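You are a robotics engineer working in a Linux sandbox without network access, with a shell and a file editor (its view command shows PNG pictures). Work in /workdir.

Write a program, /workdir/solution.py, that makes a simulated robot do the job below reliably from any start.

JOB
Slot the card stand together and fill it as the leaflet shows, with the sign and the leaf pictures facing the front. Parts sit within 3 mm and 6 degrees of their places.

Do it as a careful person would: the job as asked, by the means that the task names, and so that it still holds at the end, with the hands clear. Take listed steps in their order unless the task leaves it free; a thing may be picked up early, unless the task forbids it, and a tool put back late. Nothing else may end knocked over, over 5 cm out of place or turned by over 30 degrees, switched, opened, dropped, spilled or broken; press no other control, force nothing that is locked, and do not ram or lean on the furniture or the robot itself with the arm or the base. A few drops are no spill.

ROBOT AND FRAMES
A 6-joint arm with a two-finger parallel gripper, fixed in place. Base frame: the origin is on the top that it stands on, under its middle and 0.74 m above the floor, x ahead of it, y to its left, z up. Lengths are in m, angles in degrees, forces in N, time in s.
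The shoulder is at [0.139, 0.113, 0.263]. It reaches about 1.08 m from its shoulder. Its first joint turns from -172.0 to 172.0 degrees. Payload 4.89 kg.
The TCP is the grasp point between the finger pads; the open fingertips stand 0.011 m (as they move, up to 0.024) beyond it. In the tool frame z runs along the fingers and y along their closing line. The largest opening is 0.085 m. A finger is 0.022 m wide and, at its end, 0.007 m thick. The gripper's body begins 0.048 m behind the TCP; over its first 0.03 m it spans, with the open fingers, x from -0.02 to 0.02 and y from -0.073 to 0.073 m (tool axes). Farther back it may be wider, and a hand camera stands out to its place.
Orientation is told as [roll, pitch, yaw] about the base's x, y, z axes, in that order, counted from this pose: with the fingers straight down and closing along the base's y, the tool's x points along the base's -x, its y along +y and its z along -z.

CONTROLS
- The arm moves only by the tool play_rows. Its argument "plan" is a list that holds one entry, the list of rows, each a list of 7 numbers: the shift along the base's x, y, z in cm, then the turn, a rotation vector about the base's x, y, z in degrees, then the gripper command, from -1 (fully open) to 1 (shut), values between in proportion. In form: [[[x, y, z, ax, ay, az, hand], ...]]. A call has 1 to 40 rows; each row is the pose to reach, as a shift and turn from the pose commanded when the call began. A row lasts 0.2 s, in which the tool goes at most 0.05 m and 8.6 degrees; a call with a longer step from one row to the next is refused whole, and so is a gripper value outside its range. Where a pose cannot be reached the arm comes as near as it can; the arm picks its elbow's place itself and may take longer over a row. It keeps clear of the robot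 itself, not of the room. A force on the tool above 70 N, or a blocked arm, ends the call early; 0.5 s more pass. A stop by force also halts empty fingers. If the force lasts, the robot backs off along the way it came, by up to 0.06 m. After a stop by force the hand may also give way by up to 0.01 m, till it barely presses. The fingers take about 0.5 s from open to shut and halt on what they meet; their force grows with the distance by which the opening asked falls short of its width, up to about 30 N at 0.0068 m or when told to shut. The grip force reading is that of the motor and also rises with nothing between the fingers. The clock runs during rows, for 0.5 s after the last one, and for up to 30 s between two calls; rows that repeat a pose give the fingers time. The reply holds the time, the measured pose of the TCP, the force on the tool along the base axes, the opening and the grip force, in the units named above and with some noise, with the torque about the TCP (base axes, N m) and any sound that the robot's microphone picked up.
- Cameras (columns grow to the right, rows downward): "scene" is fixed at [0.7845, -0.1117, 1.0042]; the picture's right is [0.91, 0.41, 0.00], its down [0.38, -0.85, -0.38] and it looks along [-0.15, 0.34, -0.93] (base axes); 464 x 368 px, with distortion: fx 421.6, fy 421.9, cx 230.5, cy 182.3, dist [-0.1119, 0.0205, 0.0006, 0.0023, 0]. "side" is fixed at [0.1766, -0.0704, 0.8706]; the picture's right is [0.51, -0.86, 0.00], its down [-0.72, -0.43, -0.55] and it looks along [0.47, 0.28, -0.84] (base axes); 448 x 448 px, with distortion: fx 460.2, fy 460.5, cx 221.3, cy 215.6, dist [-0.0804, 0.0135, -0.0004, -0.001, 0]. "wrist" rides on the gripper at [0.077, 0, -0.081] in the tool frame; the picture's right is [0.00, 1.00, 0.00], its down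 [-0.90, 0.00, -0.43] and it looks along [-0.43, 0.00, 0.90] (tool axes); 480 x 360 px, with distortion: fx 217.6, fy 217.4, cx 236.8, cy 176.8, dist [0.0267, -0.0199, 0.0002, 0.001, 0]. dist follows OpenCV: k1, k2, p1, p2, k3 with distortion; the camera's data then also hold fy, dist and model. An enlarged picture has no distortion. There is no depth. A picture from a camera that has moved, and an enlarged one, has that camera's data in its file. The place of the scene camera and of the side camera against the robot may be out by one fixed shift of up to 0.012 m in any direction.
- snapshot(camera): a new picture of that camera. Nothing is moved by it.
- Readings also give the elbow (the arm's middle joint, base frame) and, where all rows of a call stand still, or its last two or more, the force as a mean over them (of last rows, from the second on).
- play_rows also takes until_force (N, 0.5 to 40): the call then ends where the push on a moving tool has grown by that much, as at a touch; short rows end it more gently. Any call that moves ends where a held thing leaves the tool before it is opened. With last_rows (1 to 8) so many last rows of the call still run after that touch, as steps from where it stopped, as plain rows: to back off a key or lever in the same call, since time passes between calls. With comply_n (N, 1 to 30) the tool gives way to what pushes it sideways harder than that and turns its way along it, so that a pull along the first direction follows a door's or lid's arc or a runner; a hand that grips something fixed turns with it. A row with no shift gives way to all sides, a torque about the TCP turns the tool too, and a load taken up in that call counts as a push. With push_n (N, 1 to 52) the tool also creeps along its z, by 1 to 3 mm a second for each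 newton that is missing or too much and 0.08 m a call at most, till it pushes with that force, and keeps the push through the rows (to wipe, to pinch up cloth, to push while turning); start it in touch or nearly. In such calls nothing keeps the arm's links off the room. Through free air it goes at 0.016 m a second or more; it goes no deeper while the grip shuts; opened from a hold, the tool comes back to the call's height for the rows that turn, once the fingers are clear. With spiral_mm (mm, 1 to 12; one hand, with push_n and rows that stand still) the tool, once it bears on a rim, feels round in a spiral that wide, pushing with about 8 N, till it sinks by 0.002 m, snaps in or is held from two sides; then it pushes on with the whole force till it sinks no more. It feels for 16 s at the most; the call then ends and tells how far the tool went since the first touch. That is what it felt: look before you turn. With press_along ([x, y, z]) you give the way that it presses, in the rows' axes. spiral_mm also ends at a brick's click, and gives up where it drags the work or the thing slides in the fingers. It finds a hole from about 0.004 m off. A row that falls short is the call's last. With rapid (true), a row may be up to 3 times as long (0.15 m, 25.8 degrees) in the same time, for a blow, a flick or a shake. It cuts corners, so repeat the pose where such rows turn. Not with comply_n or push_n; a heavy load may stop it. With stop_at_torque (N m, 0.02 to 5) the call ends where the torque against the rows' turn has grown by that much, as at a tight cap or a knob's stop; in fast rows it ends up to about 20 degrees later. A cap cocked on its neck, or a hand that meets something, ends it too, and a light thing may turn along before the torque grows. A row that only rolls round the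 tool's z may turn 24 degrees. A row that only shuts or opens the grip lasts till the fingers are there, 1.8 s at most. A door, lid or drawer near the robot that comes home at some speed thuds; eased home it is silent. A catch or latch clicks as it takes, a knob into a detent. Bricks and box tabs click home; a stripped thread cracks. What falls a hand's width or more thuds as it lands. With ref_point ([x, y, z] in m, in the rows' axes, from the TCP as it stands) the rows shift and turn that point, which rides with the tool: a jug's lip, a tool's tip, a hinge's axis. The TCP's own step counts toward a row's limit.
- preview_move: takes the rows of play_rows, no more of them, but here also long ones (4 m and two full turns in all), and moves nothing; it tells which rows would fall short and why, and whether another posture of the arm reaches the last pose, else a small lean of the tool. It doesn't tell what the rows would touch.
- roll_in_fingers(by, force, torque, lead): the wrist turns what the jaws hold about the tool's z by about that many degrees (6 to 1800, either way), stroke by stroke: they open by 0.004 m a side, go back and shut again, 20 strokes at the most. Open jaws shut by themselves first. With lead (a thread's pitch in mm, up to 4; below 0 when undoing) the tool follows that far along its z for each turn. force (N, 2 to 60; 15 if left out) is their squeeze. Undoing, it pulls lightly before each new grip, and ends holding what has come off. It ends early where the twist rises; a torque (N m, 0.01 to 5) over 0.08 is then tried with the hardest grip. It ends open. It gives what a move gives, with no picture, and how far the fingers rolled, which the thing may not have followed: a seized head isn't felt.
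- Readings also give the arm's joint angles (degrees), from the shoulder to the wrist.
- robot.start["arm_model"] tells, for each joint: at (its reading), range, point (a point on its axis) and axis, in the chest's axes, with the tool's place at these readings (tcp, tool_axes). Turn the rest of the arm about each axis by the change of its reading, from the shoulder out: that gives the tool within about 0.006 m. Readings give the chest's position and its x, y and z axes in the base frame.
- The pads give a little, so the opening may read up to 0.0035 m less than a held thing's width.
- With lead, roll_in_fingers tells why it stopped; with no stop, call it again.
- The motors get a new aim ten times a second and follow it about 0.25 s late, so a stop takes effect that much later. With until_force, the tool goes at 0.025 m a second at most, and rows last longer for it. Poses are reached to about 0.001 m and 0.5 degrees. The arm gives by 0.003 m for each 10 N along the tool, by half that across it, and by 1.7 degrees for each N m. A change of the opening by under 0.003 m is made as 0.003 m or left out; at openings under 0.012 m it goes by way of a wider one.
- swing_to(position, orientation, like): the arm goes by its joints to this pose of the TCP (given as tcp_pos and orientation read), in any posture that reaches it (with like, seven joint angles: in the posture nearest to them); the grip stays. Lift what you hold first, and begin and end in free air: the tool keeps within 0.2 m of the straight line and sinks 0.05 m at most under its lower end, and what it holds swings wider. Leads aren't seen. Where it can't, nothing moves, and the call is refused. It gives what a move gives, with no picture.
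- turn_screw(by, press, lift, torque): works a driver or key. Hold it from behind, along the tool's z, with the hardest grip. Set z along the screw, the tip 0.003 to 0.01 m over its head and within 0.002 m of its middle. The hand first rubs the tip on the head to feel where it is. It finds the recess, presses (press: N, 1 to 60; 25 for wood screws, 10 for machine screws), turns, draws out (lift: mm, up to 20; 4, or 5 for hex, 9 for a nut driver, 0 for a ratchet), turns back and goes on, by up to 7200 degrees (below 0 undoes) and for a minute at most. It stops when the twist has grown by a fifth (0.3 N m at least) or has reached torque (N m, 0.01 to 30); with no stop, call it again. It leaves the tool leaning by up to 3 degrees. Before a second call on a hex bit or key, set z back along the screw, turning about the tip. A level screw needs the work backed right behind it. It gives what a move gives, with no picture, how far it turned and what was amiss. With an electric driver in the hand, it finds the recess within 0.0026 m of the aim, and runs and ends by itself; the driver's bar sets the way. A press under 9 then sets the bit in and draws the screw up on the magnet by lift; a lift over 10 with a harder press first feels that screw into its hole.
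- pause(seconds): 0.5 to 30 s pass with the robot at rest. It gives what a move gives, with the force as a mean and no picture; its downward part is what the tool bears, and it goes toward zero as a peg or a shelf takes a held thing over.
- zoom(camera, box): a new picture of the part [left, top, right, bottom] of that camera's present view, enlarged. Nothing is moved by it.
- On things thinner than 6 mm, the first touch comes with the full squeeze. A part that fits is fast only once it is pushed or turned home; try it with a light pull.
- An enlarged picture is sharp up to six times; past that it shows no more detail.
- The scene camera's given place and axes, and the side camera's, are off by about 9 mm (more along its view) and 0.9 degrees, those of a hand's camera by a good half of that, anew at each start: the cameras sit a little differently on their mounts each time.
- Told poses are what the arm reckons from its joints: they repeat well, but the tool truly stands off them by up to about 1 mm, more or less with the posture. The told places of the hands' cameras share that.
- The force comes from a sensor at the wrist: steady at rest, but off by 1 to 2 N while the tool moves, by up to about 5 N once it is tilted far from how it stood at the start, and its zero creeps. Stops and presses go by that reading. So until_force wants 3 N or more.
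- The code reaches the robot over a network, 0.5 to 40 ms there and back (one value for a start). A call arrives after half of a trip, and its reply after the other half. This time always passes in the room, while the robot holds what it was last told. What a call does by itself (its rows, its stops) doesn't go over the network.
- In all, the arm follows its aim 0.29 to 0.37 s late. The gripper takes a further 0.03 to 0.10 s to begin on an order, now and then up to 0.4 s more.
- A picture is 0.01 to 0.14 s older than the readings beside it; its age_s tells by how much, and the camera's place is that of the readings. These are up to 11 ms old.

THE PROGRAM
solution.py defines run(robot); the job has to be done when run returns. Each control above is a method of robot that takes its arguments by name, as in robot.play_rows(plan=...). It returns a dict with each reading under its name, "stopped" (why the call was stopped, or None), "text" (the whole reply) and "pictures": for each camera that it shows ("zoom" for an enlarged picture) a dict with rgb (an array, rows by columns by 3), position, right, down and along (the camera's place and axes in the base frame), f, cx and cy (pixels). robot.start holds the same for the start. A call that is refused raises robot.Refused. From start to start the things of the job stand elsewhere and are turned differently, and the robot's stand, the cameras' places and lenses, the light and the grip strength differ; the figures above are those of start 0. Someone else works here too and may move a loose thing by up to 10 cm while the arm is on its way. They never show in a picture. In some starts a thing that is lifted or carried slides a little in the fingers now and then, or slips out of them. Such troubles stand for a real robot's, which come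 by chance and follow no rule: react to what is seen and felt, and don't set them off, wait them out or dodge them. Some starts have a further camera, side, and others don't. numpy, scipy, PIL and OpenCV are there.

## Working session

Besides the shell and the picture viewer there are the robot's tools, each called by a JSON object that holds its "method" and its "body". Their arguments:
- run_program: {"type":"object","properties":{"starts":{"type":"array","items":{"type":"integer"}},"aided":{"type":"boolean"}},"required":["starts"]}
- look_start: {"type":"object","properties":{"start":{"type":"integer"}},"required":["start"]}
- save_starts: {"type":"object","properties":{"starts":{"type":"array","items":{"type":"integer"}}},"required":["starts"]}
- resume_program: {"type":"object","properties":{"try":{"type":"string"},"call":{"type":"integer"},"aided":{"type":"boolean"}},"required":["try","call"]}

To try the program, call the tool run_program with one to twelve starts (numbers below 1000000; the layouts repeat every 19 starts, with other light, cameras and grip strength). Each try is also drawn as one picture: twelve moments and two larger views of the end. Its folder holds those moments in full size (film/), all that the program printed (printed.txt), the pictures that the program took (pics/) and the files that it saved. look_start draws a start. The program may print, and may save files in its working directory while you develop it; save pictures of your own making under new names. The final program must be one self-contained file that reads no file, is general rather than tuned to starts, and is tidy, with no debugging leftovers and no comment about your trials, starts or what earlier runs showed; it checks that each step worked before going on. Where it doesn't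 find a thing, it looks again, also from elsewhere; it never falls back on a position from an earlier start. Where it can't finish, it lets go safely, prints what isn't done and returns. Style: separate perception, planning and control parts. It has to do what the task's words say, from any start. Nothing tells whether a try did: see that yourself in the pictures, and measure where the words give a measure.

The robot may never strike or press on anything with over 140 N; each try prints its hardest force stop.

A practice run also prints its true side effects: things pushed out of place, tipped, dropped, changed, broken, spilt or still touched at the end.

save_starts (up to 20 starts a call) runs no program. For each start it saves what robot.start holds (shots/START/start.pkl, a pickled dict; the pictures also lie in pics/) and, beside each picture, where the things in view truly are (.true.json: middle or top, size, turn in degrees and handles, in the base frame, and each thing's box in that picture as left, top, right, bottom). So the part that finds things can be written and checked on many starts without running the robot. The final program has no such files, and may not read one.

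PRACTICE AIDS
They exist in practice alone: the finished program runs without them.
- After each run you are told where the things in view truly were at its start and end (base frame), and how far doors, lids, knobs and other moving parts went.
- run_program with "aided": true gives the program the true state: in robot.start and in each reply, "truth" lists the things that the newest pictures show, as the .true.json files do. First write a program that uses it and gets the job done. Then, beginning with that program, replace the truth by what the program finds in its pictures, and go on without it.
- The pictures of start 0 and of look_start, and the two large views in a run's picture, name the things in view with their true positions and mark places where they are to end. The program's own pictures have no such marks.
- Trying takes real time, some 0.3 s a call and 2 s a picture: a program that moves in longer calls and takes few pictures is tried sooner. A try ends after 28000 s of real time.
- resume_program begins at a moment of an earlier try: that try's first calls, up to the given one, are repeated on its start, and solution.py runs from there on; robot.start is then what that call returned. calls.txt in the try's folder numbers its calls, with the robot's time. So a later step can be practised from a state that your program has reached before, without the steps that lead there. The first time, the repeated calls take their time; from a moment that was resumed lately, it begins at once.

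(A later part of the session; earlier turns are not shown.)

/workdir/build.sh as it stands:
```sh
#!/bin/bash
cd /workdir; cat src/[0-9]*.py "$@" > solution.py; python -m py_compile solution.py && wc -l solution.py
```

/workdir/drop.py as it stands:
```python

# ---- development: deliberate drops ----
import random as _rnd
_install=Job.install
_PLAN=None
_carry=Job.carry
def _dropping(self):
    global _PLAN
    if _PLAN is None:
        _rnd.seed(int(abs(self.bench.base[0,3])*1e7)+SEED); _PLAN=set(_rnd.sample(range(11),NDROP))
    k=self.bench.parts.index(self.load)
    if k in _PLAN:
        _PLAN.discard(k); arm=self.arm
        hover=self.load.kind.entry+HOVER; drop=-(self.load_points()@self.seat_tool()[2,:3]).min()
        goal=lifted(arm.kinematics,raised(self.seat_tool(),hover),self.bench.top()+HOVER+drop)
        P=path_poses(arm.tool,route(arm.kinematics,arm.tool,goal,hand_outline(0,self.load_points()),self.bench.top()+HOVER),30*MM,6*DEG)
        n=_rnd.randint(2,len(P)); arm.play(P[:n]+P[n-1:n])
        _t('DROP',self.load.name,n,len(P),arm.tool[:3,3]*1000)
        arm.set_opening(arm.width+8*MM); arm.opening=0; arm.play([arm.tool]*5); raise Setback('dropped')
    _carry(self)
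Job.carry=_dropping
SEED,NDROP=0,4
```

```bash
cd /workdir && cat src/5_plan.py
```

```text
# ======================================================================================
# Planning
# ======================================================================================

class Kinematics:
    """The arm's joints, as told by the robot's own model of them."""
    TURNING = [0, 1, 3, 4, 5, 6]
    LEAST_ELBOW = 14 * DEG
    WRIST_BEND = 20 * DEG, 160 * DEG

    def __init__(self, start):
        model = start["arm_model"]
        chest = pose(start["chest position"])
        chest[:3, :3] = np.array(start["chest axes"]).T
        self.zero = DEG * np.array(model["at"])[self.TURNING]
        self.limits = DEG * np.array(model["range"])[self.TURNING] + [3 * DEG, -3 * DEG]
        self.limits[2, 0] = self.LEAST_ELBOW
        self.most_roll = self.limits[5, 1] - 5 * DEG
        self.limits[4:] = self.WRIST_BEND, (-np.inf, np.inf)
        self.points = apply(chest, model["point"])[self.TURNING]
        self.axes = unit(np.array(model["axis"])[self.TURNING] @ chest[:3, :3].T)
        self.tool = pose(start["tcp_pos"]) @ orientation_of(start)

    def forward(self, joints):
        """The tool's pose, and a point on each joint's axis with that axis."""
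        frame, points, axes = np.eye(4), [], []
        for point, axis, angle in zip(self.points, self.axes, joints - self.zero):
            points.append(apply(frame, point))
            axes.append(frame[:3, :3] @ axis)
            frame = frame @ pose(point, axis * angle) @ pose(-point)
        return frame @ self.tool, np.array(points), np.array(axes)

    def solve(self, goal):
        """The joints that reach a tool pose in the arm's working posture, or None."""
        joints = self.zero
        for _ in range(20):
            tool, points, axes = self.forward(joints)
            error = np.concatenate([goal[:3, 3] - tool[:3, 3], 0.3 * turn_of(goal @ inverse(tool))])
            if np.linalg.norm(error) < 0.3 * MM:
                joints = np.append(joints[:5], (joints[5] + np.pi) % (2 * np.pi) - np.pi)
                return joints if abs(joints[5]) < self.most_roll else None
            slopes = np.hstack([np.cross(axes, tool[:3, 3] - points), 0.3 * axes]).T
            change = np.linalg.solve(slopes.T @ slopes + 1e-5 * np.eye(6), slopes.T @ error)
            joints = np.clip(joints + change / max(1, abs(change).max() / 0.5), *self.limits.T)
        return None

    def body(self, joints):
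        """Centres and radii of balls that cover the forearm, the wrist and the hand's body."""
        tool, points, axes = self.forward(joints)
        elbow, wrist, bend, roll = points[2:]
        down = unit(roll - bend)
        links = [(elbow, wrist, 0.042),
                 (wrist - 0.02 * unit(bend - wrist), bend, 0.043),
                 (bend - 0.02 * down, roll, 0.043),
                 (roll, apply(tool, [0, 0, -0.11]), 0.043),
                 (apply(tool, [0, 0, -0.11]), apply(tool, [0, 0, -0.085]), 0.038),
                 (apply(tool, [0.04, 0, -0.11]), apply(tool, [0.083, 0, -0.093]), 0.024)]
        centres, radii = [], []
        for start, end, radius in links:
            count = 2 + int(np.linalg.norm(end - start) / 0.025)
            centres.append(np.linspace(start, end, count))
            radii.append(np.full(count, radius))
        return np.concatenate(centres), np.concatenate(radii)


def orientation_of(reading):
    turn = Rotation.from_euler("xyz", reading["orientation"], degrees=True).as_rotvec()
    return pose(turn=turn) @ FINGERS_DOWN


def hand_pose(position, yaw, lean=0.0):
    """The tool with its camera toward `yaw + 180 degrees`, its fingers leaning toward `yaw`."""
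    return pose(position, [0, 0, yaw]) @ pose(turn=[0, -lean, 0]) @ FINGERS_DOWN


def viewpoint(target, distance, yaw, lean=0.0, above_axis=0.0):
    """The tool pose whose camera sees the target from that distance, by an angle above its axis."""
    tool = hand_pose([0, 0, 0], yaw, lean)
    slant = CAMERA_SLANT - above_axis
    sight = CAMERA_PLACE + distance * np.array([-np.sin(slant), 0, np.cos(slant)])
    return shifted(tool, target - apply(tool, sight))


def path_poses(start, waypoints, step, turn_step):
    """Poses along straight lines through the waypoints, no farther apart than the steps."""
    poses = []
    for goal in waypoints:
        distance, angle = gap(start, goal)
        count = int(np.ceil(max(distance / step, angle / turn_step, 1e-6)))
        poses += [blend(start, goal, k / count) for k in range(1, count + 1)]
        start = goal
    return poses


def viewpoints(kinematics, target, heading, choices, above_axis=9 * DEG):
    """Those viewpoints that the arm reaches, out of (distance, yaw from heading, lean) in degrees."""
    tools = (viewpoint(target, distance, heading + yaw * DEG, lean * DEG, above_axis)
             for distance, yaw, lean in choices)
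    return [tool for tool in tools if kinematics.solve(tool) is not None]


def lifted(kinematics, tool, height):
    """A tool pose raised to at least that height, or as far as the arm reaches."""
    tools = (raised(tool, lift) for lift in np.arange(height - tool[2, 3], 0, -8 * MM))
    return next((higher for higher in tools if kinematics.solve(higher) is not None), tool)


def hand_outline(opening, load):
    """The outermost points of the hand and of its load, in the tool's frame."""
    return np.vstack([finger_hulls(opening).reshape(-1, 3), CAMERA_CORNER, load])


def route(kinematics, start, goal, outline, height):
    """Waypoints that lead up, across and down, with the outline's points crossing above that height.

    The outline is given in the tool's frame. The tool turns the way that the joints allow.
    """
    ends = [kinematics.solve(frame) for frame in (start, goal)]
    waypoints = []
    for share in np.linspace(0, 1, 5):
        tool = blend(start, goal, share)
        if 0 < share < 1 and all(joints is not None for joints in ends):
            tool[:3, :3] = kinematics.forward(ends[0] + share * (ends[1] - ends[0]))[0][:3, :3]
        waypoints.append(lifted(kinematics, tool, height - (outline @ tool[2, :3]).min()))
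    return waypoints + [goal]


# ======================================================================================
# Planning: grasps, and moves that stand a fallen part up
# ======================================================================================

STAND_OFF, HOVER, RELEASE = 60 * MM, 35 * MM, 10 * MM
LEANS = steps(60 * DEG, 15 * DEG)
OVERLAPS = np.array([3, 4.3, 5.3, 9, 14]) * MM
UPRIGHT = [np.eye(4)]
ON_END = [pose(turn=[0, way * np.pi / 2, 0]) for way in (-1, 1)]
FLAT = [pose(turn=[way * np.pi / 2, 0, 0]) for way in (-1, 1)]


@dataclass(eq=False)
class Grasp:
    tool: np.ndarray  # in the part's frame
    width: float  # between the pads once they hold it
    opening: float  # between them on the way there

    @property
    def by_faces(self):
        return abs(self.tool[1, 1]) > 0.9


def pinch(site, width, leeway, yaw, lean):
    """The grasp that closes along a site's y, with a fingertip's corner down at the site's level."""
    tips = hand_pose([0, 0, FINGER_WIDTH / 2 * abs(np.sin(lean))], yaw, lean)
    return Grasp(backed_off(site @ tips, fingertip(width)), width, min(width + leeway, FULL_OPENING))


@lru_cache
def seat_grasps(kind):
    """Grasps by the faces from above, with which a part can go into the stand; the squarest first."""
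    x, z = kind.pinch
    choices = grid(np.array([0, 8, 14, 19, 23, 26, 30]) * DEG, steps(36 * MM, 12 * MM), [0, np.pi])
    choices = choices[np.argsort(abs(choices) @ [1 / (8 * DEG), 1 / (14 * MM), 0.01])]
    grasps = (pinch(pose([x + offset, 0, z]), kind.size[1], 22 * MM, yaw, lean) for lean, offset, yaw in choices)
    return [grasp for grasp in grasps if grip_area(kind, grasp) > 200 * MM ** 2]


def face_grasps(kind):
    """Grasps by the faces, from all round the outline."""
    rim = spread_out(kind.outline(1), 22)
    for point, outward in zip(rim.points * [1, 0, 1], rim.normals[:, 0]):
        site = pose_from(point - 18 * MM * outward, [0, 1, 0], outward)
        yield from (pinch(site, kind.size[1], 20 * MM, yaw, lean) for lean in LEANS for yaw in (0, np.pi))


@lru_cache
def opposite_edges(kind):
    """Pairs of points across which the jaws reach: their middle, the way across, and the span."""
    rim, pairs = kind.outline(1), []
    points, normals = rim.points * [1, 0, 1], rim.normals[:, 0]
    for i, j in zip(*np.nonzero(np.triu(normals @ normals.T < -0.99))):
        span, middle = (points[i] - points[j]) @ normals[i], (points[i] + points[j]) / 2
        if (abs((points[i] - points[j]) @ rim.tangents[i]) < 3 * MM and 15 * MM < span < FULL_OPENING - 6 * MM
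                and all(np.linalg.norm(middle - other) > 6 * MM for other, _, _ in pairs)):
            pairs.append((middle, normals[i], span))
    return pairs


def edge_grasps(kind, frame):
    """Grasps on opposite edges of a part that lies at this pose, square to it or nearer to level."""
    up, thickness = frame[2, :3], kind.size[1]
    top = np.array([0, np.copysign(1, up[1]), 0])
    for middle, across, span in opposite_edges(kind):
        rising = across * np.copysign(1, across @ up)
        tilt = np.arctan2(rising @ up, top @ up)
        for roll in np.arange(0, min(tilt + 7 * DEG, 31 * DEG), 15 * DEG):
            closing, outward = np.cos(roll) * rising - np.sin(roll) * top, np.sin(roll) * rising + np.cos(roll) * top
            width = span * np.cos(roll) + thickness * np.sin(roll)
            shoulder = (thickness * top - span * rising) @ outward / 2
            for overlap, lean, yaw in itertools.product(OVERLAPS, LEANS, (0, np.pi)):
                site = pose_from(middle + (shoulder - overlap) * outward, closing, outward)
                yield pinch(site, width, 12 * MM, yaw, lean)


def grip_area(kind, grasp):
    """The lesser of the two pads' areas of contact."""
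    cell = 1.5 * MM
    pad = grid(steps(FINGER_WIDTH / 2 - cell, cell), [grasp.width / 2 - 0.7 * MM],
               fingertip(grasp.width) - np.arange(cell / 2, 34 * MM, cell))
    return min((kind.shape.solid.clearance(apply(grasp.tool, pad * [1, side, 1])) < 0).sum()
               for side in (-1, 1)) * cell ** 2


def slant(tool):
    """The angle of the fingers from straight down."""
    return np.arccos(np.clip(-tool[2, 2], -1, 1))


class Room:
    """Tells where the arm can take or leave a part without touching anything else."""

    def __init__(self, kinematics, bench, part, *ignored):
        self.kinematics, self.bench, self.part, self.kind = kinematics, bench, part, part.kind
        self.things = bench.things(part, *ignored)
        self.low, self.high = bench.ground()
        self.leaflet = Solid.box([-1, self.high[1] + 35 * MM, 0], [1, 1, 0.29]).at(bench.mat)

    def above_floor(self, tool, grasp):
        return all(apply(tool, finger_hulls(opening))[..., 2].min() > self.bench.floor + 0.2 * MM
                   for opening in (grasp.width, grasp.opening))

    @staticmethod
    def hand_clear(tool, opening, things, margin=0.2 * MM):
        corners, points = finger_hulls(opening).reshape(-1, 3), apply(inverse(tool), things.points)
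        near = points[((points > corners.min(0) - margin) & (points < corners.max(0) + margin)).all(1)]
        return (finger_solid(opening).clearance(near).min(initial=1) > margin
                and things.solid.clearance(apply(tool, corners)).min() > margin)

    def arm_clear(self, tool, things):
        joints = self.kinematics.solve(tool)
        if joints is None:
            return False
        centres, radii = self.kinematics.body(joints)
        room = np.min([Solid.union([things.solid, self.leaflet]).clearance(centres),
                       centres[:, 2] - self.bench.floor - 25 * MM], 0)
        return (room > radii + 3 * MM).all()

    def allows(self, frame, grasp):
        """Whether the hand gets to and from the part at this pose, both with it and without it."""
        tool = frame @ grasp.tool
        everything = Shape.union([self.things, self.kind.shape.at(frame)])
        away = backed_off(tool, STAND_OFF)
        empty = [backed_off(tool, share * STAND_OFF) for share in (0, 0.2, 0.5, 1)] + [raised(away, 50 * MM)]
        return (self.above_floor(tool, grasp) and self.hand_clear(grasp.tool, grasp.opening, self.kind.shape, 2 * MM)
                and all(self.hand_clear(each, grasp.opening, everything) for each in empty)
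                and all(self.hand_clear(raised(tool, lift * MM), grasp.width, self.things) for lift in (0, 20, 50))
                and all(self.arm_clear(each, everything) for each in (tool, away, raised(tool, HOVER))))

    def passes(self, frame, place, grasp):
        """Whether the part, and the hand that has it, get across from above one pose to above another."""
        held = inverse(grasp.tool)
        outline = hand_outline(grasp.width, apply(held, self.kind.corners))
        start, goal = (raised(each @ grasp.tool, HOVER) for each in (frame, place))
        waypoints = route(self.kinematics, start, goal, outline, self.bench.top() + HOVER)
        return all(self.things.solid.clearance(apply(tool @ held, self.kind.shape.points[::3])).min() > 8 * MM
                   and self.hand_clear(tool, grasp.width, self.things)
                   for tool in path_poses(waypoints[0], waypoints[1:-1], 15 * MM, 10 * DEG))

    def seat_grasp(self, frame):
        """A grasp with which the part goes straight from this pose to its seat, or None."""
        above = raised(self.bench.base @ self.part.seat, self.kind.entry)
        return next((grasp for grasp in seat_grasps(self.kind)
                     if self.seats(grasp) and self.allows(frame, grasp) and self.passes(frame, above, grasp)), None)

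    @lru_cache(maxsize=200)
    def seats(self, grasp):
        """Whether the hand can put the part in its seat with this grasp, and let go."""
        tool = self.bench.base @ self.part.seat @ grasp.tool
        return (self.hand_clear(tool, self.kind.size[1] + RELEASE, self.things)
                and all(self.arm_clear(raised(tool, lift), self.things) for lift in (0, self.kind.entry + HOVER)))

    def resting(self, attitude, spot, yaw):
        """The part's pose on the floor, with its middle over a spot that is given in the mat's frame."""
        turned = pose(turn=[0, 0, yaw]) @ pose(turn=turn_of(attitude)) @ pose(-self.kind.middle)
        return self.bench.mat @ shifted(turned, [*spot, -apply(turned, self.kind.corners)[:, 2].min()])

    @cached_property
    def spots(self):
        """The roomiest spots on the kit's ground, in the mat's frame."""
        spots = grid(*(np.arange(low + 20 * MM, high - 20 * MM, 15 * MM) for low, high in zip(self.low, self.high)))
        taken = apply(inverse(self.bench.mat), self.things.points[::3])[:, :2]
        room = np.minimum(np.linalg.norm(spots[:, None] - taken, axis=2).min(1),
                          np.minimum(spots - self.low, self.high - spots).min(1) + 20 * MM)
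        room *= self.things.solid.clearance(apply(self.bench.mat, np.c_[spots, np.full(len(spots), 12 * MM)])) > 12 * MM
        frames = best_distinct(np.array([pose([*spot, 0]) for spot in spots]), room, 10, 40 * MM, np.pi)
        return [frame[:2, 3] for frame in frames]

    def places(self, attitude, grasp):
        """Free poses on the floor at which the part can be left with this grasp."""
        for spot, yaw in itertools.product(self.spots, np.arange(0, 360, 30) * DEG):
            frame = self.resting(attitude, spot, yaw)
            points = apply(frame, self.kind.shape.points[::3])
            shadow = points * [1, 1, 0] + [0, 0, self.bench.floor + 12 * MM]
            middle = apply(frame, self.kind.middle)
            toppled = middle + np.outer([-1, 1], frame[:3, 1]) * (middle[2] - self.bench.floor)
            flat = apply(inverse(self.bench.mat), np.vstack([points, toppled]))[:, :2]
            if (((flat > self.low) & (flat < self.high)).all()
                    and self.things.solid.clearance(np.vstack([points, shadow])).min() > 12 * MM
                    and self.allows(frame, grasp)):
                yield frame

    def options(self, frame, attitudes):
        """Pairs of a grasp at this pose and an attitude to leave the part in, the safest first."""
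        rated = []
        for grasp in itertools.chain(face_grasps(self.kind), edge_grasps(self.kind, frame)):
            tool = frame @ grasp.tool
            ends = [(self.resting(attitude, [0, 0], 0) @ grasp.tool, attitude) for attitude in attitudes
                    if slant(tool) < 76 * DEG and slant(attitude @ grasp.tool) < 76 * DEG]
            ends = [(end, attitude) for end, attitude in ends if self.above_floor(end, grasp)]
            area = grip_area(self.kind, grasp) if ends and self.above_floor(tool, grasp) else 0
            if area > 18 * MM ** 2:
                lever = np.linalg.norm(apply(grasp.tool, [0, 0, fingertip(grasp.width)]) - self.kind.middle)
                cost = 8 * MM / np.sqrt(area) * (1.5 + lever / (40 * MM)) + slant(tool) ** 2
                rated += [(cost + slant(end) ** 2, grasp, attitude) for end, attitude in ends]
        return ((grasp, attitude) for _, grasp, attitude in sorted(rated, key=lambda entry: entry[0])
                if self.allows(frame, grasp))

    def moves(self, frame, attitudes):
        """Pairs of a grasp at this pose and a place to leave the part at, with no place twice."""
        offered = []
        for grasp, attitude in itertools.islice(self.options(frame, attitudes), 24):
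            for place in itertools.islice(self.places(attitude, grasp), 12):
                if not any(np.allclose(place, other) for other in offered) and self.passes(frame, place, grasp):
                    offered.append(place)
                    yield grasp, place

    def move(self, frame, attitudes, useful=lambda place: True):
        return next((move for move in itertools.islice(self.moves(frame, attitudes), 30) if useful(move[1])), None)

    def stand_up(self, frame):
        """A move that leaves the part upright and ready to be taken to its seat, or None."""
        return self.move(frame, UPRIGHT, self.seat_grasp)

    def progress(self, frame):
        """A move that stands the part up, or else makes that easier; or None."""
        return (self.stand_up(frame) or self.move(frame, ON_END, self.stand_up)
                or self.move(frame, FLAT) or self.move(frame, [frame]))


def next_move(kinematics, bench, part):
    """What to move for a part that can't go straight to its seat: (thing, grasp, place), or None.

    The thing is the part itself if the hand can get at it, or else a neighbour that is in the way.
    """
    move = Room(kinematics, bench, part).progress(part.pose)
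    if move:
        return part, *move
    points = apply(part.pose, part.shape.points)
    loose = {other: other.shape.solid.at(other.pose).clearance(points).min() for other in bench.parts
             if other is not part and other not in bench.placed and other.pose is not None}
    for other in sorted(loose, key=loose.get)[:2]:
        freed = Room(kinematics, bench, part, other)
        if loose[other] < 60 * MM and (freed.seat_grasp(part.pose) or freed.progress(part.pose)):
            room = Room(kinematics, bench, other)
            move = room.move(other.pose, UPRIGHT + FLAT, lambda place: gap(place, part.pose)[0] > 0.15)
            if move:
                return other, *move
    return None


def unwedging(bench, part):
    """The turn that squares up a plate which hangs askew on the stand, and would lift the stand along."""
    frame, stand = part.pose, bench.frame().solid.at(bench.base)
    points = apply(frame, part.shape.points)
    touching = points[stand.clearance(points) < 2 * MM]
    if not len(touching) or abs(frame[2, 1]) > 0.25:
        return np.eye(4)
    tilt = (np.arctan2(frame[2, 0], frame[2, 2]) + np.pi / 4) % (np.pi / 2) - np.pi / 4
    pivot = touching[touching[:, 2].argmax()]
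    turn = pose(pivot, tilt * frame[:3, 1]) @ pose(-pivot)
    turned = apply(turn, points)
    free = min(stand.clearance(turned).min(), turned[:, 2].min() - bench.floor) > -2.5 * MM
    return turn if free else np.eye(4)


def way_out(bench, part, tool, width):
    """Waypoints by which the hand that has just closed on a part frees it and lifts it a little."""
    things, turn = bench.things(part), unwedging(bench, part)
    points, tool = apply(turn @ part.pose, part.shape.points[::2]), turn @ tool
    least = min(things.solid.clearance(points).min(), 0) - 1.5 * MM

    def clear(slide):
        path = np.vstack([np.linspace(0, slide, 6), slide + np.outer(np.arange(3, 48, 3) * MM, [0, 0, 1])])
        return (all(things.solid.clearance(points + shift).min() > least for shift in path)
                and (not slide.any() or Room.hand_clear(shifted(tool, slide), width, things)))

    slides = (np.array([distance * np.cos(heading), distance * np.sin(heading), 2 * MM])
              for distance, heading in grid(np.array([8, 15, 25, 40, 60, 90]) * MM, np.arange(0, 360, 22.5) * DEG))
    slid = shifted(tool, next(filter(clear, itertools.chain([np.zeros(3)], slides)), np.zeros(3)))
    return tool, slid, raised(slid, HOLDER_HEIGHT + 8 * MM)
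```

```bash
cd /workdir && cat src/6_control.py src/7_job.py
```

```text
# ======================================================================================
# Control: the arm and its camera
# ======================================================================================

class Setback(Exception):
    """A step didn't work, and may work when it is begun anew."""


class Arm:
    """Moves the tool by poses in the base frame and keeps the newest reading."""
    MOST_ROWS = 40

    def __init__(self, robot):
        self.robot = robot
        self.kinematics = Kinematics(robot.start)
        self.reading = robot.start
        self.opening = self.width

    @property
    def tool(self):
        return pose(self.reading["tcp_pos"]) @ orientation_of(self.reading)

    @property
    def width(self):
        return self.reading["width"]

    def play(self, poses, **options):
        """Play the poses as rows. Returns whether they ran to their end."""
        command = float(np.clip(1 - 2 * self.opening / FULL_OPENING, -1, 1))
        start = self.tool
        for first in range(0, len(poses), self.MOST_ROWS):
            chunk = poses[first:first + self.MOST_ROWS]
            rows = [[*(100 * (goal[:3, 3] - start[:3, 3])).tolist(),
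                     *(turn_of(goal @ inverse(start)) / DEG).tolist(), command] for goal in chunk]
            self.reading = self.robot.play_rows(plan=[rows], **options)
            if self.reading["stopped"]:
                return False
            start = chunk[-1]
        return True

    def move(self, *waypoints, step=30 * MM):
        """Move through free air."""
        poses = path_poses(self.tool, waypoints, step, 6 * DEG)
        if not self.play(poses + poses[-1:]):
            raise Setback(self.reading["stopped"])

    def feel(self, goal, force, step=4 * MM):
        """Move slowly toward a pose. Returns whether the tool met something on the way."""
        poses = path_poses(self.tool, [goal], step, 3 * DEG)
        return not self.play(poses + poses[-1:], until_force=force)

    def travel(self, goal, height, load=np.zeros((0, 3))):
        """Go to a pose, crossing with the hand and the points of its load above a height."""
        self.move(*route(self.kinematics, self.tool, goal, hand_outline(self.opening, load), height))

    def set_opening(self, opening):
        self.opening = opening
        self.play([self.tool] * 3)


class Eyes:
    """Takes pictures with the hand camera, and knows how that camera sits on the tool."""

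    def __init__(self, robot, arm):
        self.robot, self.arm = robot, arm
        self.sample = robot.start["pictures"]["wrist"]
        self.told = inverse(arm.tool) @ told_pose(self.sample)
        self.camera = self.told

    def view_of(self, picture):
        """The tool's position is taken from the arm's reading, its turn from the finer camera data."""
        tool = told_pose(picture) @ inverse(self.told)
        tool[:3, 3] = self.arm.tool[:3, 3]
        return View(picture, tool, self.camera, finger_solid(self.arm.width))

    def expected(self):
        """The camera as it now stands, without a new picture."""
        return View(self.sample, self.arm.tool, self.camera, finger_solid(self.arm.width))

    def look(self):
        return self.view_of(self.robot.snapshot(camera="wrist")["pictures"]["wrist"])

    def look_at(self, points, margin=15):
        """A picture that is enlarged as far as these points, with a margin in pixels, allow."""
        view = self.expected()
        pixels = np.clip(view.project(points), 0, view.size)
        low, high = pixels.min(0) - margin, pixels.max(0) + margin
        size = view.size * np.clip(((high - low) / view.size).max(), 1 / 5, 0.95)
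        corner = np.clip((low + high - size) / 2, 0, view.size - size)
        box = np.r_[corner, corner + size].round().astype(int).tolist()
        return self.view_of(self.robot.zoom(camera="wrist", box=box)["pictures"]["zoom"])

    def look_at_ends(self, shape):
        """Enlarged pictures of a held plate's ends, with room for it to have slid in the fingers."""
        local = shape.at(inverse(self.arm.tool))
        shown = self.expected().visible(shape) & (local.directions == 1)
        ends = [shape.points[shown & side] for side in (local.points[:, 0] > 0, local.points[:, 0] <= 0)]
        return [self.look_at(np.vstack([end, end - [0, 0, 20 * MM]]), 28) for end in ends if len(end)] or [self.look()]


# ======================================================================================
# Control: the job
# ======================================================================================

class Impasse(Exception):
    """The job can't go on."""


class Job:
    ATTEMPTS, MOVES = 10, 6
    FIRST_HEIGHT = 0.32
    CALIBRATION_VIEWS = [(0.27, 0, 0), (0.27, 0, 25), (0.27, 90, 25), (0.24, 90, -10), (0.27, 45, 20)]
    SIDES = [[(yaw, lean) for yaw in (75, 60, 45, 30) for lean in (10, 22, 32)],
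             [(yaw, lean) for yaw in (5, -20) for lean in (10, 22, 32)],
             [(40, -14), (40, -4), (115, 10), (-50, 15), (40, 42)]]
    OVER_THE_KIT = [(-0.24, -0.02, 0.04), (0.24, -0.02, 0.04), (0, -0.05, 0.04), (0, 0.03, 0.15)]
    AROUND_THE_KIT = [(x, y, 0.04) for y in (0.15, -0.2) for x in (-0.25, 0.25)]
    PUSHES = [(0, 10, 2 * MM), (0, 16, 6 * MM), (2 * MM, 10, 6 * MM), (-2 * MM, 10, 6 * MM)]

    def __init__(self, robot):
        self.robot = robot
        self.arm = Arm(robot)
        self.eyes = Eyes(robot, self.arm)
        self.bench = Bench()
        self.home = self.arm.tool
        self.load = None  # the part in the fingers
        self.grasp = None  # how it was taken
        self.held = None  # its pose in the tool's frame
        self.refusals = 0  # how often it didn't go in since it was taken

    def load_points(self):
        return np.zeros((0, 3)) if self.load is None else apply(self.held, self.load.kind.corners)

    def load_solid(self):
        return Solid() if self.load is None else self.load.shape.solid.at(self.arm.tool @ self.held)

    def go(self, goal):
        height = self.FIRST_HEIGHT if self.bench.base is None else self.bench.top() + HOVER
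        self.arm.travel(goal, height, self.load_points())

    def viewpoints(self, target, choices):
        return viewpoints(self.arm.kinematics, target, yaw_of(self.bench.mat), choices)

    def room(self, part):
        return Room(self.arm.kinematics, self.bench, part)

    # Finding things

    def likely_spots(self):
        """Places to look for the base: those that the fixed cameras suggest, then all in reach."""
        for camera in ("scene", "side"):
            if camera in self.robot.start["pictures"]:
                picture = self.robot.snapshot(camera=camera)["pictures"][camera]
                yield from (spot[:3, 3] for spot in spot_base(self.bench.base_shape, View(picture)))
        for radius, heading in grid([0.72, 0.47], steps(60 * DEG, 20 * DEG)):
            yield np.array([radius * np.cos(heading), radius * np.sin(heading), 10 * MM])

    def find_base(self):
        for spot in self.likely_spots():
            heading = np.arctan2(spot[1], spot[0])
            for tool in viewpoints(self.arm.kinematics, spot, heading, [(0.36, 0, 10), (0.36, 0, 25)])[:1]:
                self.arm.travel(tool, self.FIRST_HEIGHT)
                fit = find_stand(self.bench, [self.eyes.look()], pose(spot), 0.15, UNCALIBRATED)
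                if fit:
                    self.bench.base = self.bench.mat = levelled(fit.pose)
                    return
        raise Setback("the base wasn't found")

    def calibrate(self):
        """Find how the hand camera sits by looking at the base from several sides."""
        bench, sightings, views = self.bench, [], []
        for tool in self.viewpoints(apply(bench.base, [0, 0, BASE_HEIGHT]), self.CALIBRATION_VIEWS):
            self.go(tool)
            view = self.eyes.look_at(apply(bench.base, bench.base_shape.points), margin=22)
            fit = find_stand(bench, [view], bench.base, 0.04, UNCALIBRATED)
            if not fit:
                raise Setback("the base wasn't where it had been")
            sightings.append(fit.pose)
            views.append(view)
        if len(views) < 3:
            raise Setback("the base is out of reach")
        camera, fit = calibrate(bench.base_shape, views, sightings)
        if fit.support < 0.9:
            raise Setback("the views of the base don't agree")
        self.eyes.camera, bench.base, bench.mat = camera, fit.pose, fit.pose

    def look_around(self, points, distance, sides):
        """Views of these points from those sides that the arm reaches, with the fingers kept above the kit."""
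        target, views = (points.min(0) + points.max(0)) / 2, []
        distance = max(distance, self.bench.top() + 0.15 - target[2]) + 0.06 * (self.load is not None)
        for side in sides:
            for tool in self.viewpoints(target, [(distance, yaw, lean) for yaw, lean in side])[:1]:
                self.go(tool)
                views.append(self.eyes.look_at(points, margin=8))
        return views

    def look_over(self, place, height):
        return self.look_around(apply(place, grid([-0.14, 0.14], [-0.13, 0.13], [height])), 0.36, self.SIDES)

    def look_closely(self, part, frame):
        ahead = (yaw_of(frame @ pose(turn=[0, 0, np.pi / 2])) - yaw_of(self.bench.mat)) / DEG
        front = [(ahead + aside, lean) for lean in (15, 0) for aside in (0, 30, -30)] if part.printed else []
        return self.look_around(apply(frame, part.kind.corners), 0.25, self.SIDES + [front])

    def lookouts(self, hints=()):
        """Level poses to search around, with views of each; those near the hinted positions first."""
        mat = self.bench.mat
        hinted = [(*apply(inverse(mat), hint)[:2], 0.04) for hint in hints]
        inner = sorted(self.OVER_THE_KIT, key=lambda spot: math.dist(spot[:2], hinted[0][:2]) if hinted else 0)
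        for x, y, height in inner[:2] + hinted + inner[2:] + self.AROUND_THE_KIT:
            place = mat @ pose([x, y, 0])
            views = self.look_over(place, height)
            if len(views) > 1:
                yield place, views

    def survey(self):
        self.find_base()
        self.calibrate()
        bench = self.bench
        for count, (place, views) in enumerate(self.lookouts(), 1):
            bench.first_views += views
            for part in bench.parts:
                if part.pose is None:
                    part.pose = find_delivered(bench, part, views, place)
                    if part.pose is not None:
                        bench.holders.append(part.kind.holder.at(levelled(part.pose)))
            if count >= len(self.OVER_THE_KIT) and all(part.pose is not None for part in bench.parts):
                return

    def lose(self, part, *positions):
        """Forget where a part is, and note where to look for it first."""
        part.hints = [*positions, apply(part.pose, part.kind.middle)]
        part.pose = None

    def search(self, part):
        for place, views in self.lookouts(part.hints):
            fit = find_fallen(self.bench, part, views, place)
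            fit = fit and refit_fallen(self.bench, part, fit.pose, self.look_closely(part, fit.pose))
            if fit:
                part.pose, part.hints = fit.pose, []
                return
        raise Impasse(f"the {part.name} wasn't found")

    def sight_stand(self):
        """Measure the stand from where the hand is; if it has been moved, look around for it."""
        bench = self.bench
        view = self.eyes.look_at(apply(bench.base, bench.frame().points), margin=8)
        fit = find_stand(bench, [view], bench.base, 0, held=self.load_solid())
        if fit:
            bench.base = levelled(fit.pose)
            return
        fit = find_stand(bench, self.look_over(bench.base, 0.06), bench.base, 0.16)
        if fit:
            bench.base = levelled(fit.pose)
        raise Setback("the stand wasn't where it had been")

    # Taking and leaving parts

    def holds(self):
        return self.load is not None and -4 * MM < self.arm.width - self.grasp.width < 2.5 * MM

    def pick(self, part, grasp):
        arm = self.arm
        arm.opening = grasp.opening
        self.go(backed_off(part.pose @ grasp.tool, STAND_OFF))
        views = [self.eyes.look_at(apply(part.pose, part.kind.corners))]
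        fit = fit_resting(part.shape, part.pose, views, IN_A_HOLDER, self.bench.things(part).solid)
        if fit.support < 0.55:
            self.lose(part)
            raise Setback(f"the {part.name} wasn't where it had been")
        part.pose = fit.pose
        goal = part.pose @ grasp.tool
        arm.move(backed_off(goal, 45 * MM))
        if arm.feel(goal, 8, step=5 * MM) and gap(arm.tool, goal)[0] > 3 * MM:
            arm.move(backed_off(goal, STAND_OFF))
            self.lose(part)
            raise Setback(f"the fingers met something at the {part.name}")
        arm.move(goal)
        arm.set_opening(0)
        held = inverse(arm.tool) @ part.pose
        self.load, self.grasp, self.held, self.refusals = part, grasp, pinched(held) if grasp.by_faces else held, 0
        if not self.holds():
            raise Setback(f"the fingers missed the {part.name}")
        arm.move(*way_out(self.bench, part, arm.tool, grasp.width), step=8 * MM)

    def let_go(self):
        arm = self.arm
        arm.set_opening(min(max(arm.width, self.grasp.width) + RELEASE, FULL_OPENING))
        self.load = None
        arm.move(backed_off(arm.tool, STAND_OFF / 2), raised(backed_off(arm.tool, STAND_OFF / 2), STAND_OFF / 2))

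    def measure_load(self):
        views = self.eyes.look_at_ends(self.load.shape.at(self.arm.tool @ self.held))
        fit = fit_held(self.load, self.held, views)
        if fit.support > 0.6 and (self.grasp.by_faces or gap(fit.pose, self.held)[1] > 3 * DEG):
            self.held = fit.pose

    def set_down(self, place):
        """Leave the load on the floor at this pose."""
        arm, part = self.arm, self.load
        self.go(raised(place @ inverse(self.held), HOVER))
        self.measure_load()
        goal = place @ inverse(self.held)
        arm.move(raised(goal, HOVER))
        if not arm.feel(raised(goal, 4 * MM), 4, step=5 * MM):
            arm.feel(raised(goal, -12 * MM), 4, step=1 * MM)
        part.pose = place
        self.let_go()
        fit = refit_fallen(self.bench, part, place, self.look_closely(part, place))
        if fit is None:
            self.lose(part)
            raise Setback(f"the {part.name} didn't stay as it was set down")
        part.pose = fit.pose

    def put_aside(self):
        """Set the load down on a free spot, upright if that can be done."""
        room, grasp = self.room(self.load), replace(self.grasp, tool=inverse(self.held))
        attitudes = UPRIGHT + FLAT + ON_END + [self.arm.tool @ self.held]
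        places = (place for attitude in attitudes for place in room.places(attitude, grasp))
        place = next(places, None)
        if place is None:
            raise Impasse(f"there is no room to set the {self.load.name} down")
        self.set_down(place)

    def fetch(self, part):
        """Take a part so that it can go to its seat, standing it up first if need be."""
        for _ in range(self.MOVES):
            for lost in self.bench.parts:
                if lost.pose is None and (lost is part or lost.hints):
                    self.search(lost)
            if self.bench.is_seated(part, part.pose):
                return
            grasp = self.room(part).seat_grasp(part.pose)
            if grasp:
                self.pick(part, grasp)
                return
            move = next_move(self.arm.kinematics, self.bench, part)
            if move is None:
                raise Impasse(f"the hand can't get at the {part.name}")
            thing, grasp, place = move
            self.pick(thing, grasp)
            self.set_down(place)
        raise Setback(f"the {part.name} isn't upright yet")

    # Putting parts on the stand

    def seat_tool(self):
        """The tool's pose at which the load is in its seat."""
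        return self.bench.base @ self.load.seat @ inverse(self.held)

    def carry(self):
        """Bring the load over its seat, and measure it and the stand from the same spot."""
        arm = self.arm
        hover = self.load.kind.entry + HOVER
        drop = -(self.load_points() @ self.seat_tool()[2, :3]).min()
        self.go(lifted(arm.kinematics, raised(self.seat_tool(), hover), self.bench.top() + HOVER + drop))
        if arm.tool[2, 3] > self.seat_tool()[2, 3] + hover + 20 * MM:
            self.sight_stand()
            arm.move(raised(self.seat_tool(), hover))
        self.measure_load()
        self.sight_stand()

    def insert(self):
        """Lower the load until it bears. Where that is too high, push harder, then a little aside."""
        arm, part, goal = self.arm, self.load, self.seat_tool()
        self.refusals += 1
        for above in (12, 7, 4, 2.5):
            if arm.feel(raised(goal, part.kind.entry + above * MM), 8, step=5 * MM):
                break
        for aside, force, tolerance in self.PUSHES:
            target = shifted(goal, aside * (self.bench.base @ part.seat)[:3, 0])
            if aside:
                arm.feel(raised(target, arm.tool[2, 3] - goal[2, 3] + 3 * MM), 8)
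            if not self.holds():
                raise Setback(f"the {part.name} slipped out")
            bears = arm.feel(raised(target, -16 * MM), force, step=3 * MM)
            if bears and arm.tool[2, 3] < goal[2, 3] + tolerance:
                return
        arm.move(raised(arm.tool, part.kind.entry), step=8 * MM)
        raise Setback(f"the {part.name} didn't go in")

    def confirm(self, part):
        """See whether a part that has been let go is in its seat; in doubt, look from other sides."""
        seat = part.pose = self.bench.base @ part.seat
        if not (seems_seated(self.bench, part, [self.eyes.look_at(apply(seat, part.kind.corners))])
                or seems_seated(self.bench, part, self.look_closely(part, seat))):
            self.lose(part)
            raise Setback(f"the {part.name} isn't in its place")

    def tidy_hand(self, part):
        """After a setback, keep hold only of this part, and only in a grip that may yet seat it."""
        if self.load is not None and not self.holds():
            self.lose(self.load, self.arm.tool[:3, 3])
            self.let_go()
        if self.load is not None and not (self.load is part and self.grasp.by_faces and self.refusals < 2
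                                          and slant(inverse(self.held)) < 45 * DEG):
            self.put_aside()

    def install(self, part):
        self.tidy_hand(part)
        if self.load is None:
            self.fetch(part)
        if self.load is part:
            self.carry()
            self.insert()
            self.let_go()
            self.confirm(part)
        self.bench.placed.append(part)

    def persist(self, step, *arguments):
        """Do a step, and begin it anew after each setback."""
        for _ in range(self.ATTEMPTS):
            try:
                return step(*arguments)
            except (Setback, self.robot.Refused) as setback:
                print(f"Setback: {setback}")
        raise Impasse("there were too many setbacks")

    def withdraw(self):
        """Set down what is still in the fingers, if need be on the spot, and take the hand away."""
        troubles = Setback, Impasse, self.robot.Refused
        with contextlib.suppress(*troubles):
            if self.holds():
                self.put_aside()
        with contextlib.suppress(*troubles):
            if self.holds():
                self.arm.feel(raised(self.arm.tool, self.bench.floor - self.arm.tool[2, 3]), 4)
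                self.let_go()
            self.go(self.home)

    def run(self):
        bench = self.bench
        try:
            self.persist(self.survey)
            for part in bench.parts:
                self.persist(self.install, part)
        except Impasse as impasse:
            left = ", ".join(part.name for part in bench.parts if part not in bench.placed)
            print(f"Stopped, because {impasse}. Not in place: {left}.")
        finally:
            self.withdraw()


def run(robot):
    Job(robot).run()
```

```bash
cd /workdir && cat t41.py tr.sh devb.py && ls runs | tail -30 && ./build.sh rec.py drop.py
```

```text
from devb import *
from t39 import firsts
import sys,re
mode=sys.argv[1]
for run in sys.argv[2:]:
    R=Run(run); F=firsts(R); old={int(m.group(1)):m.group(3) for m in re.finditer(r'\[(\d+)\] +('+mode+r')_fallen (.*)',R.trace)}
    for d in dumped(run):
        i=d['i']
        if i not in old or not d['arg']: continue
        b,p=bench_of(R,d); b.first_views=F; idx=[i]
        while idx[-1]-2 in R.S and len(idx)<3+(p.printed and mode=='refit' and run>='016'): idx.append(idx[-1]-2)
        views=[R.view(k) for k in idx[::-1]]; t=time.time()
        f=(refit_fallen(b,p,d['arg'][0],views) if mode=='refit' else find_fallen(b,p,views,d['arg'][0]))
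        ref=apply(f.pose if f else d['arg'][0],p.kind.middle); word={'side':'stepped side','rail':'rail'}.get(p.name.split()[-1],p.name if 'box' in p.name else 'rail')
        known=[apply(b.pose_of(q),q.kind.middle) for q in b.parts if q is not p and b.pose_of(q) is not None]
        T=[x for k in idx for x in R.truth(k) if word in x['name'] and min(np.linalg.norm(np.array(known)-x['centre'],axis=1))>.008]
        T=min(T,key=lambda x:np.linalg.norm(x['centre']-ref)) if T else None
        o=re.search(r'\d\.\d\d|None',old[i]).group(0)
        print(run[-11:],i,p.name[:12].ljust(12),'old',o,'new',f and f'{f.support:.2f}/{f.count}/{f.merit:.0f}','err',T and ((ref-T['centre'])*1000).round(),'tilt',T and T['tilt'],f and round(np.degrees(np.arccos(min(1,abs(f.pose[2,2]))))),f'{time.time()-t:.0f}s',flush=True)
#!/bin/bash
grep -v "delivered\|  stand 0\|fit seems\|seated True\|  held 0.[89]\|  held 1\|fit pick 0.[89]\|fit pick 1\|picked w\|  insert [0-9]\|  let go\|RAISED Setback('dropped\|SOUND" runs/$1/trace.txt | cut -c1-170
from dev import *
import time
def nominal(R,placed=0):
    b=Bench(); b.base=b.mat=R.base
    for p,(x,y,a) in zip(b.parts,[(-135,-24,90),(-190,-24,90),(-295,-150,0),(-295,-90,0),(-295,-30,0),(-295,30,0),(-295,90,0),(305,-93,0),(165,37,0),(165,-93,0),(305,37,0)]):
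        p.pose=b.base@pv([x,y,0,0,0,a]); b.holders.append(p.kind.holder.at(p.pose))
    b.placed=b.parts[:placed]
    return b,Kinematics(R.L[0][2])
def dumped(run):
    return pickle.load(open(f'/workdir/runs/{run}/dump.pkl','rb'))
def bench_of(R,d):
    b=Bench(); b.base=d['base']; b.mat=R.base
    for p,T in zip(b.parts,d['poses']): p.pose=T
    b.placed=b.parts[:d['placed']]; b.holders=[Shape(e,Solid(s)) for e,s in d['holders']]
    return b,b.parts[d['part']]
def show_move(b,r):
    return None if r is None else (r[0].name,'faces' if r[1].by_faces else 'edges',round(r[1].width*1000),round(slant(r[0].pose@r[1].tool)/DEG),round(slant(r[2]@r[1].tool)/DEG),round(grip_area(r[0].kind,r[1])*1e6),apply(inverse(b.base)@r[2],r[0].kind.middle)*1000,r[2][2,:3])
011_start17
011_start18
011_start5
011_start7
011_start9
012_start9
013_start12
013_start13
013_start15
013_start19
013_start20
013_start21
013_start22
013_start23
013_start24
013_start25
014_start26
014_start27
014_start28
015_start29
015_start30
015_start31
015_start32
015_start33
015_start34
016_start29
016_start31
016_start32
016_start33
016_start34
2123 solution.py
```

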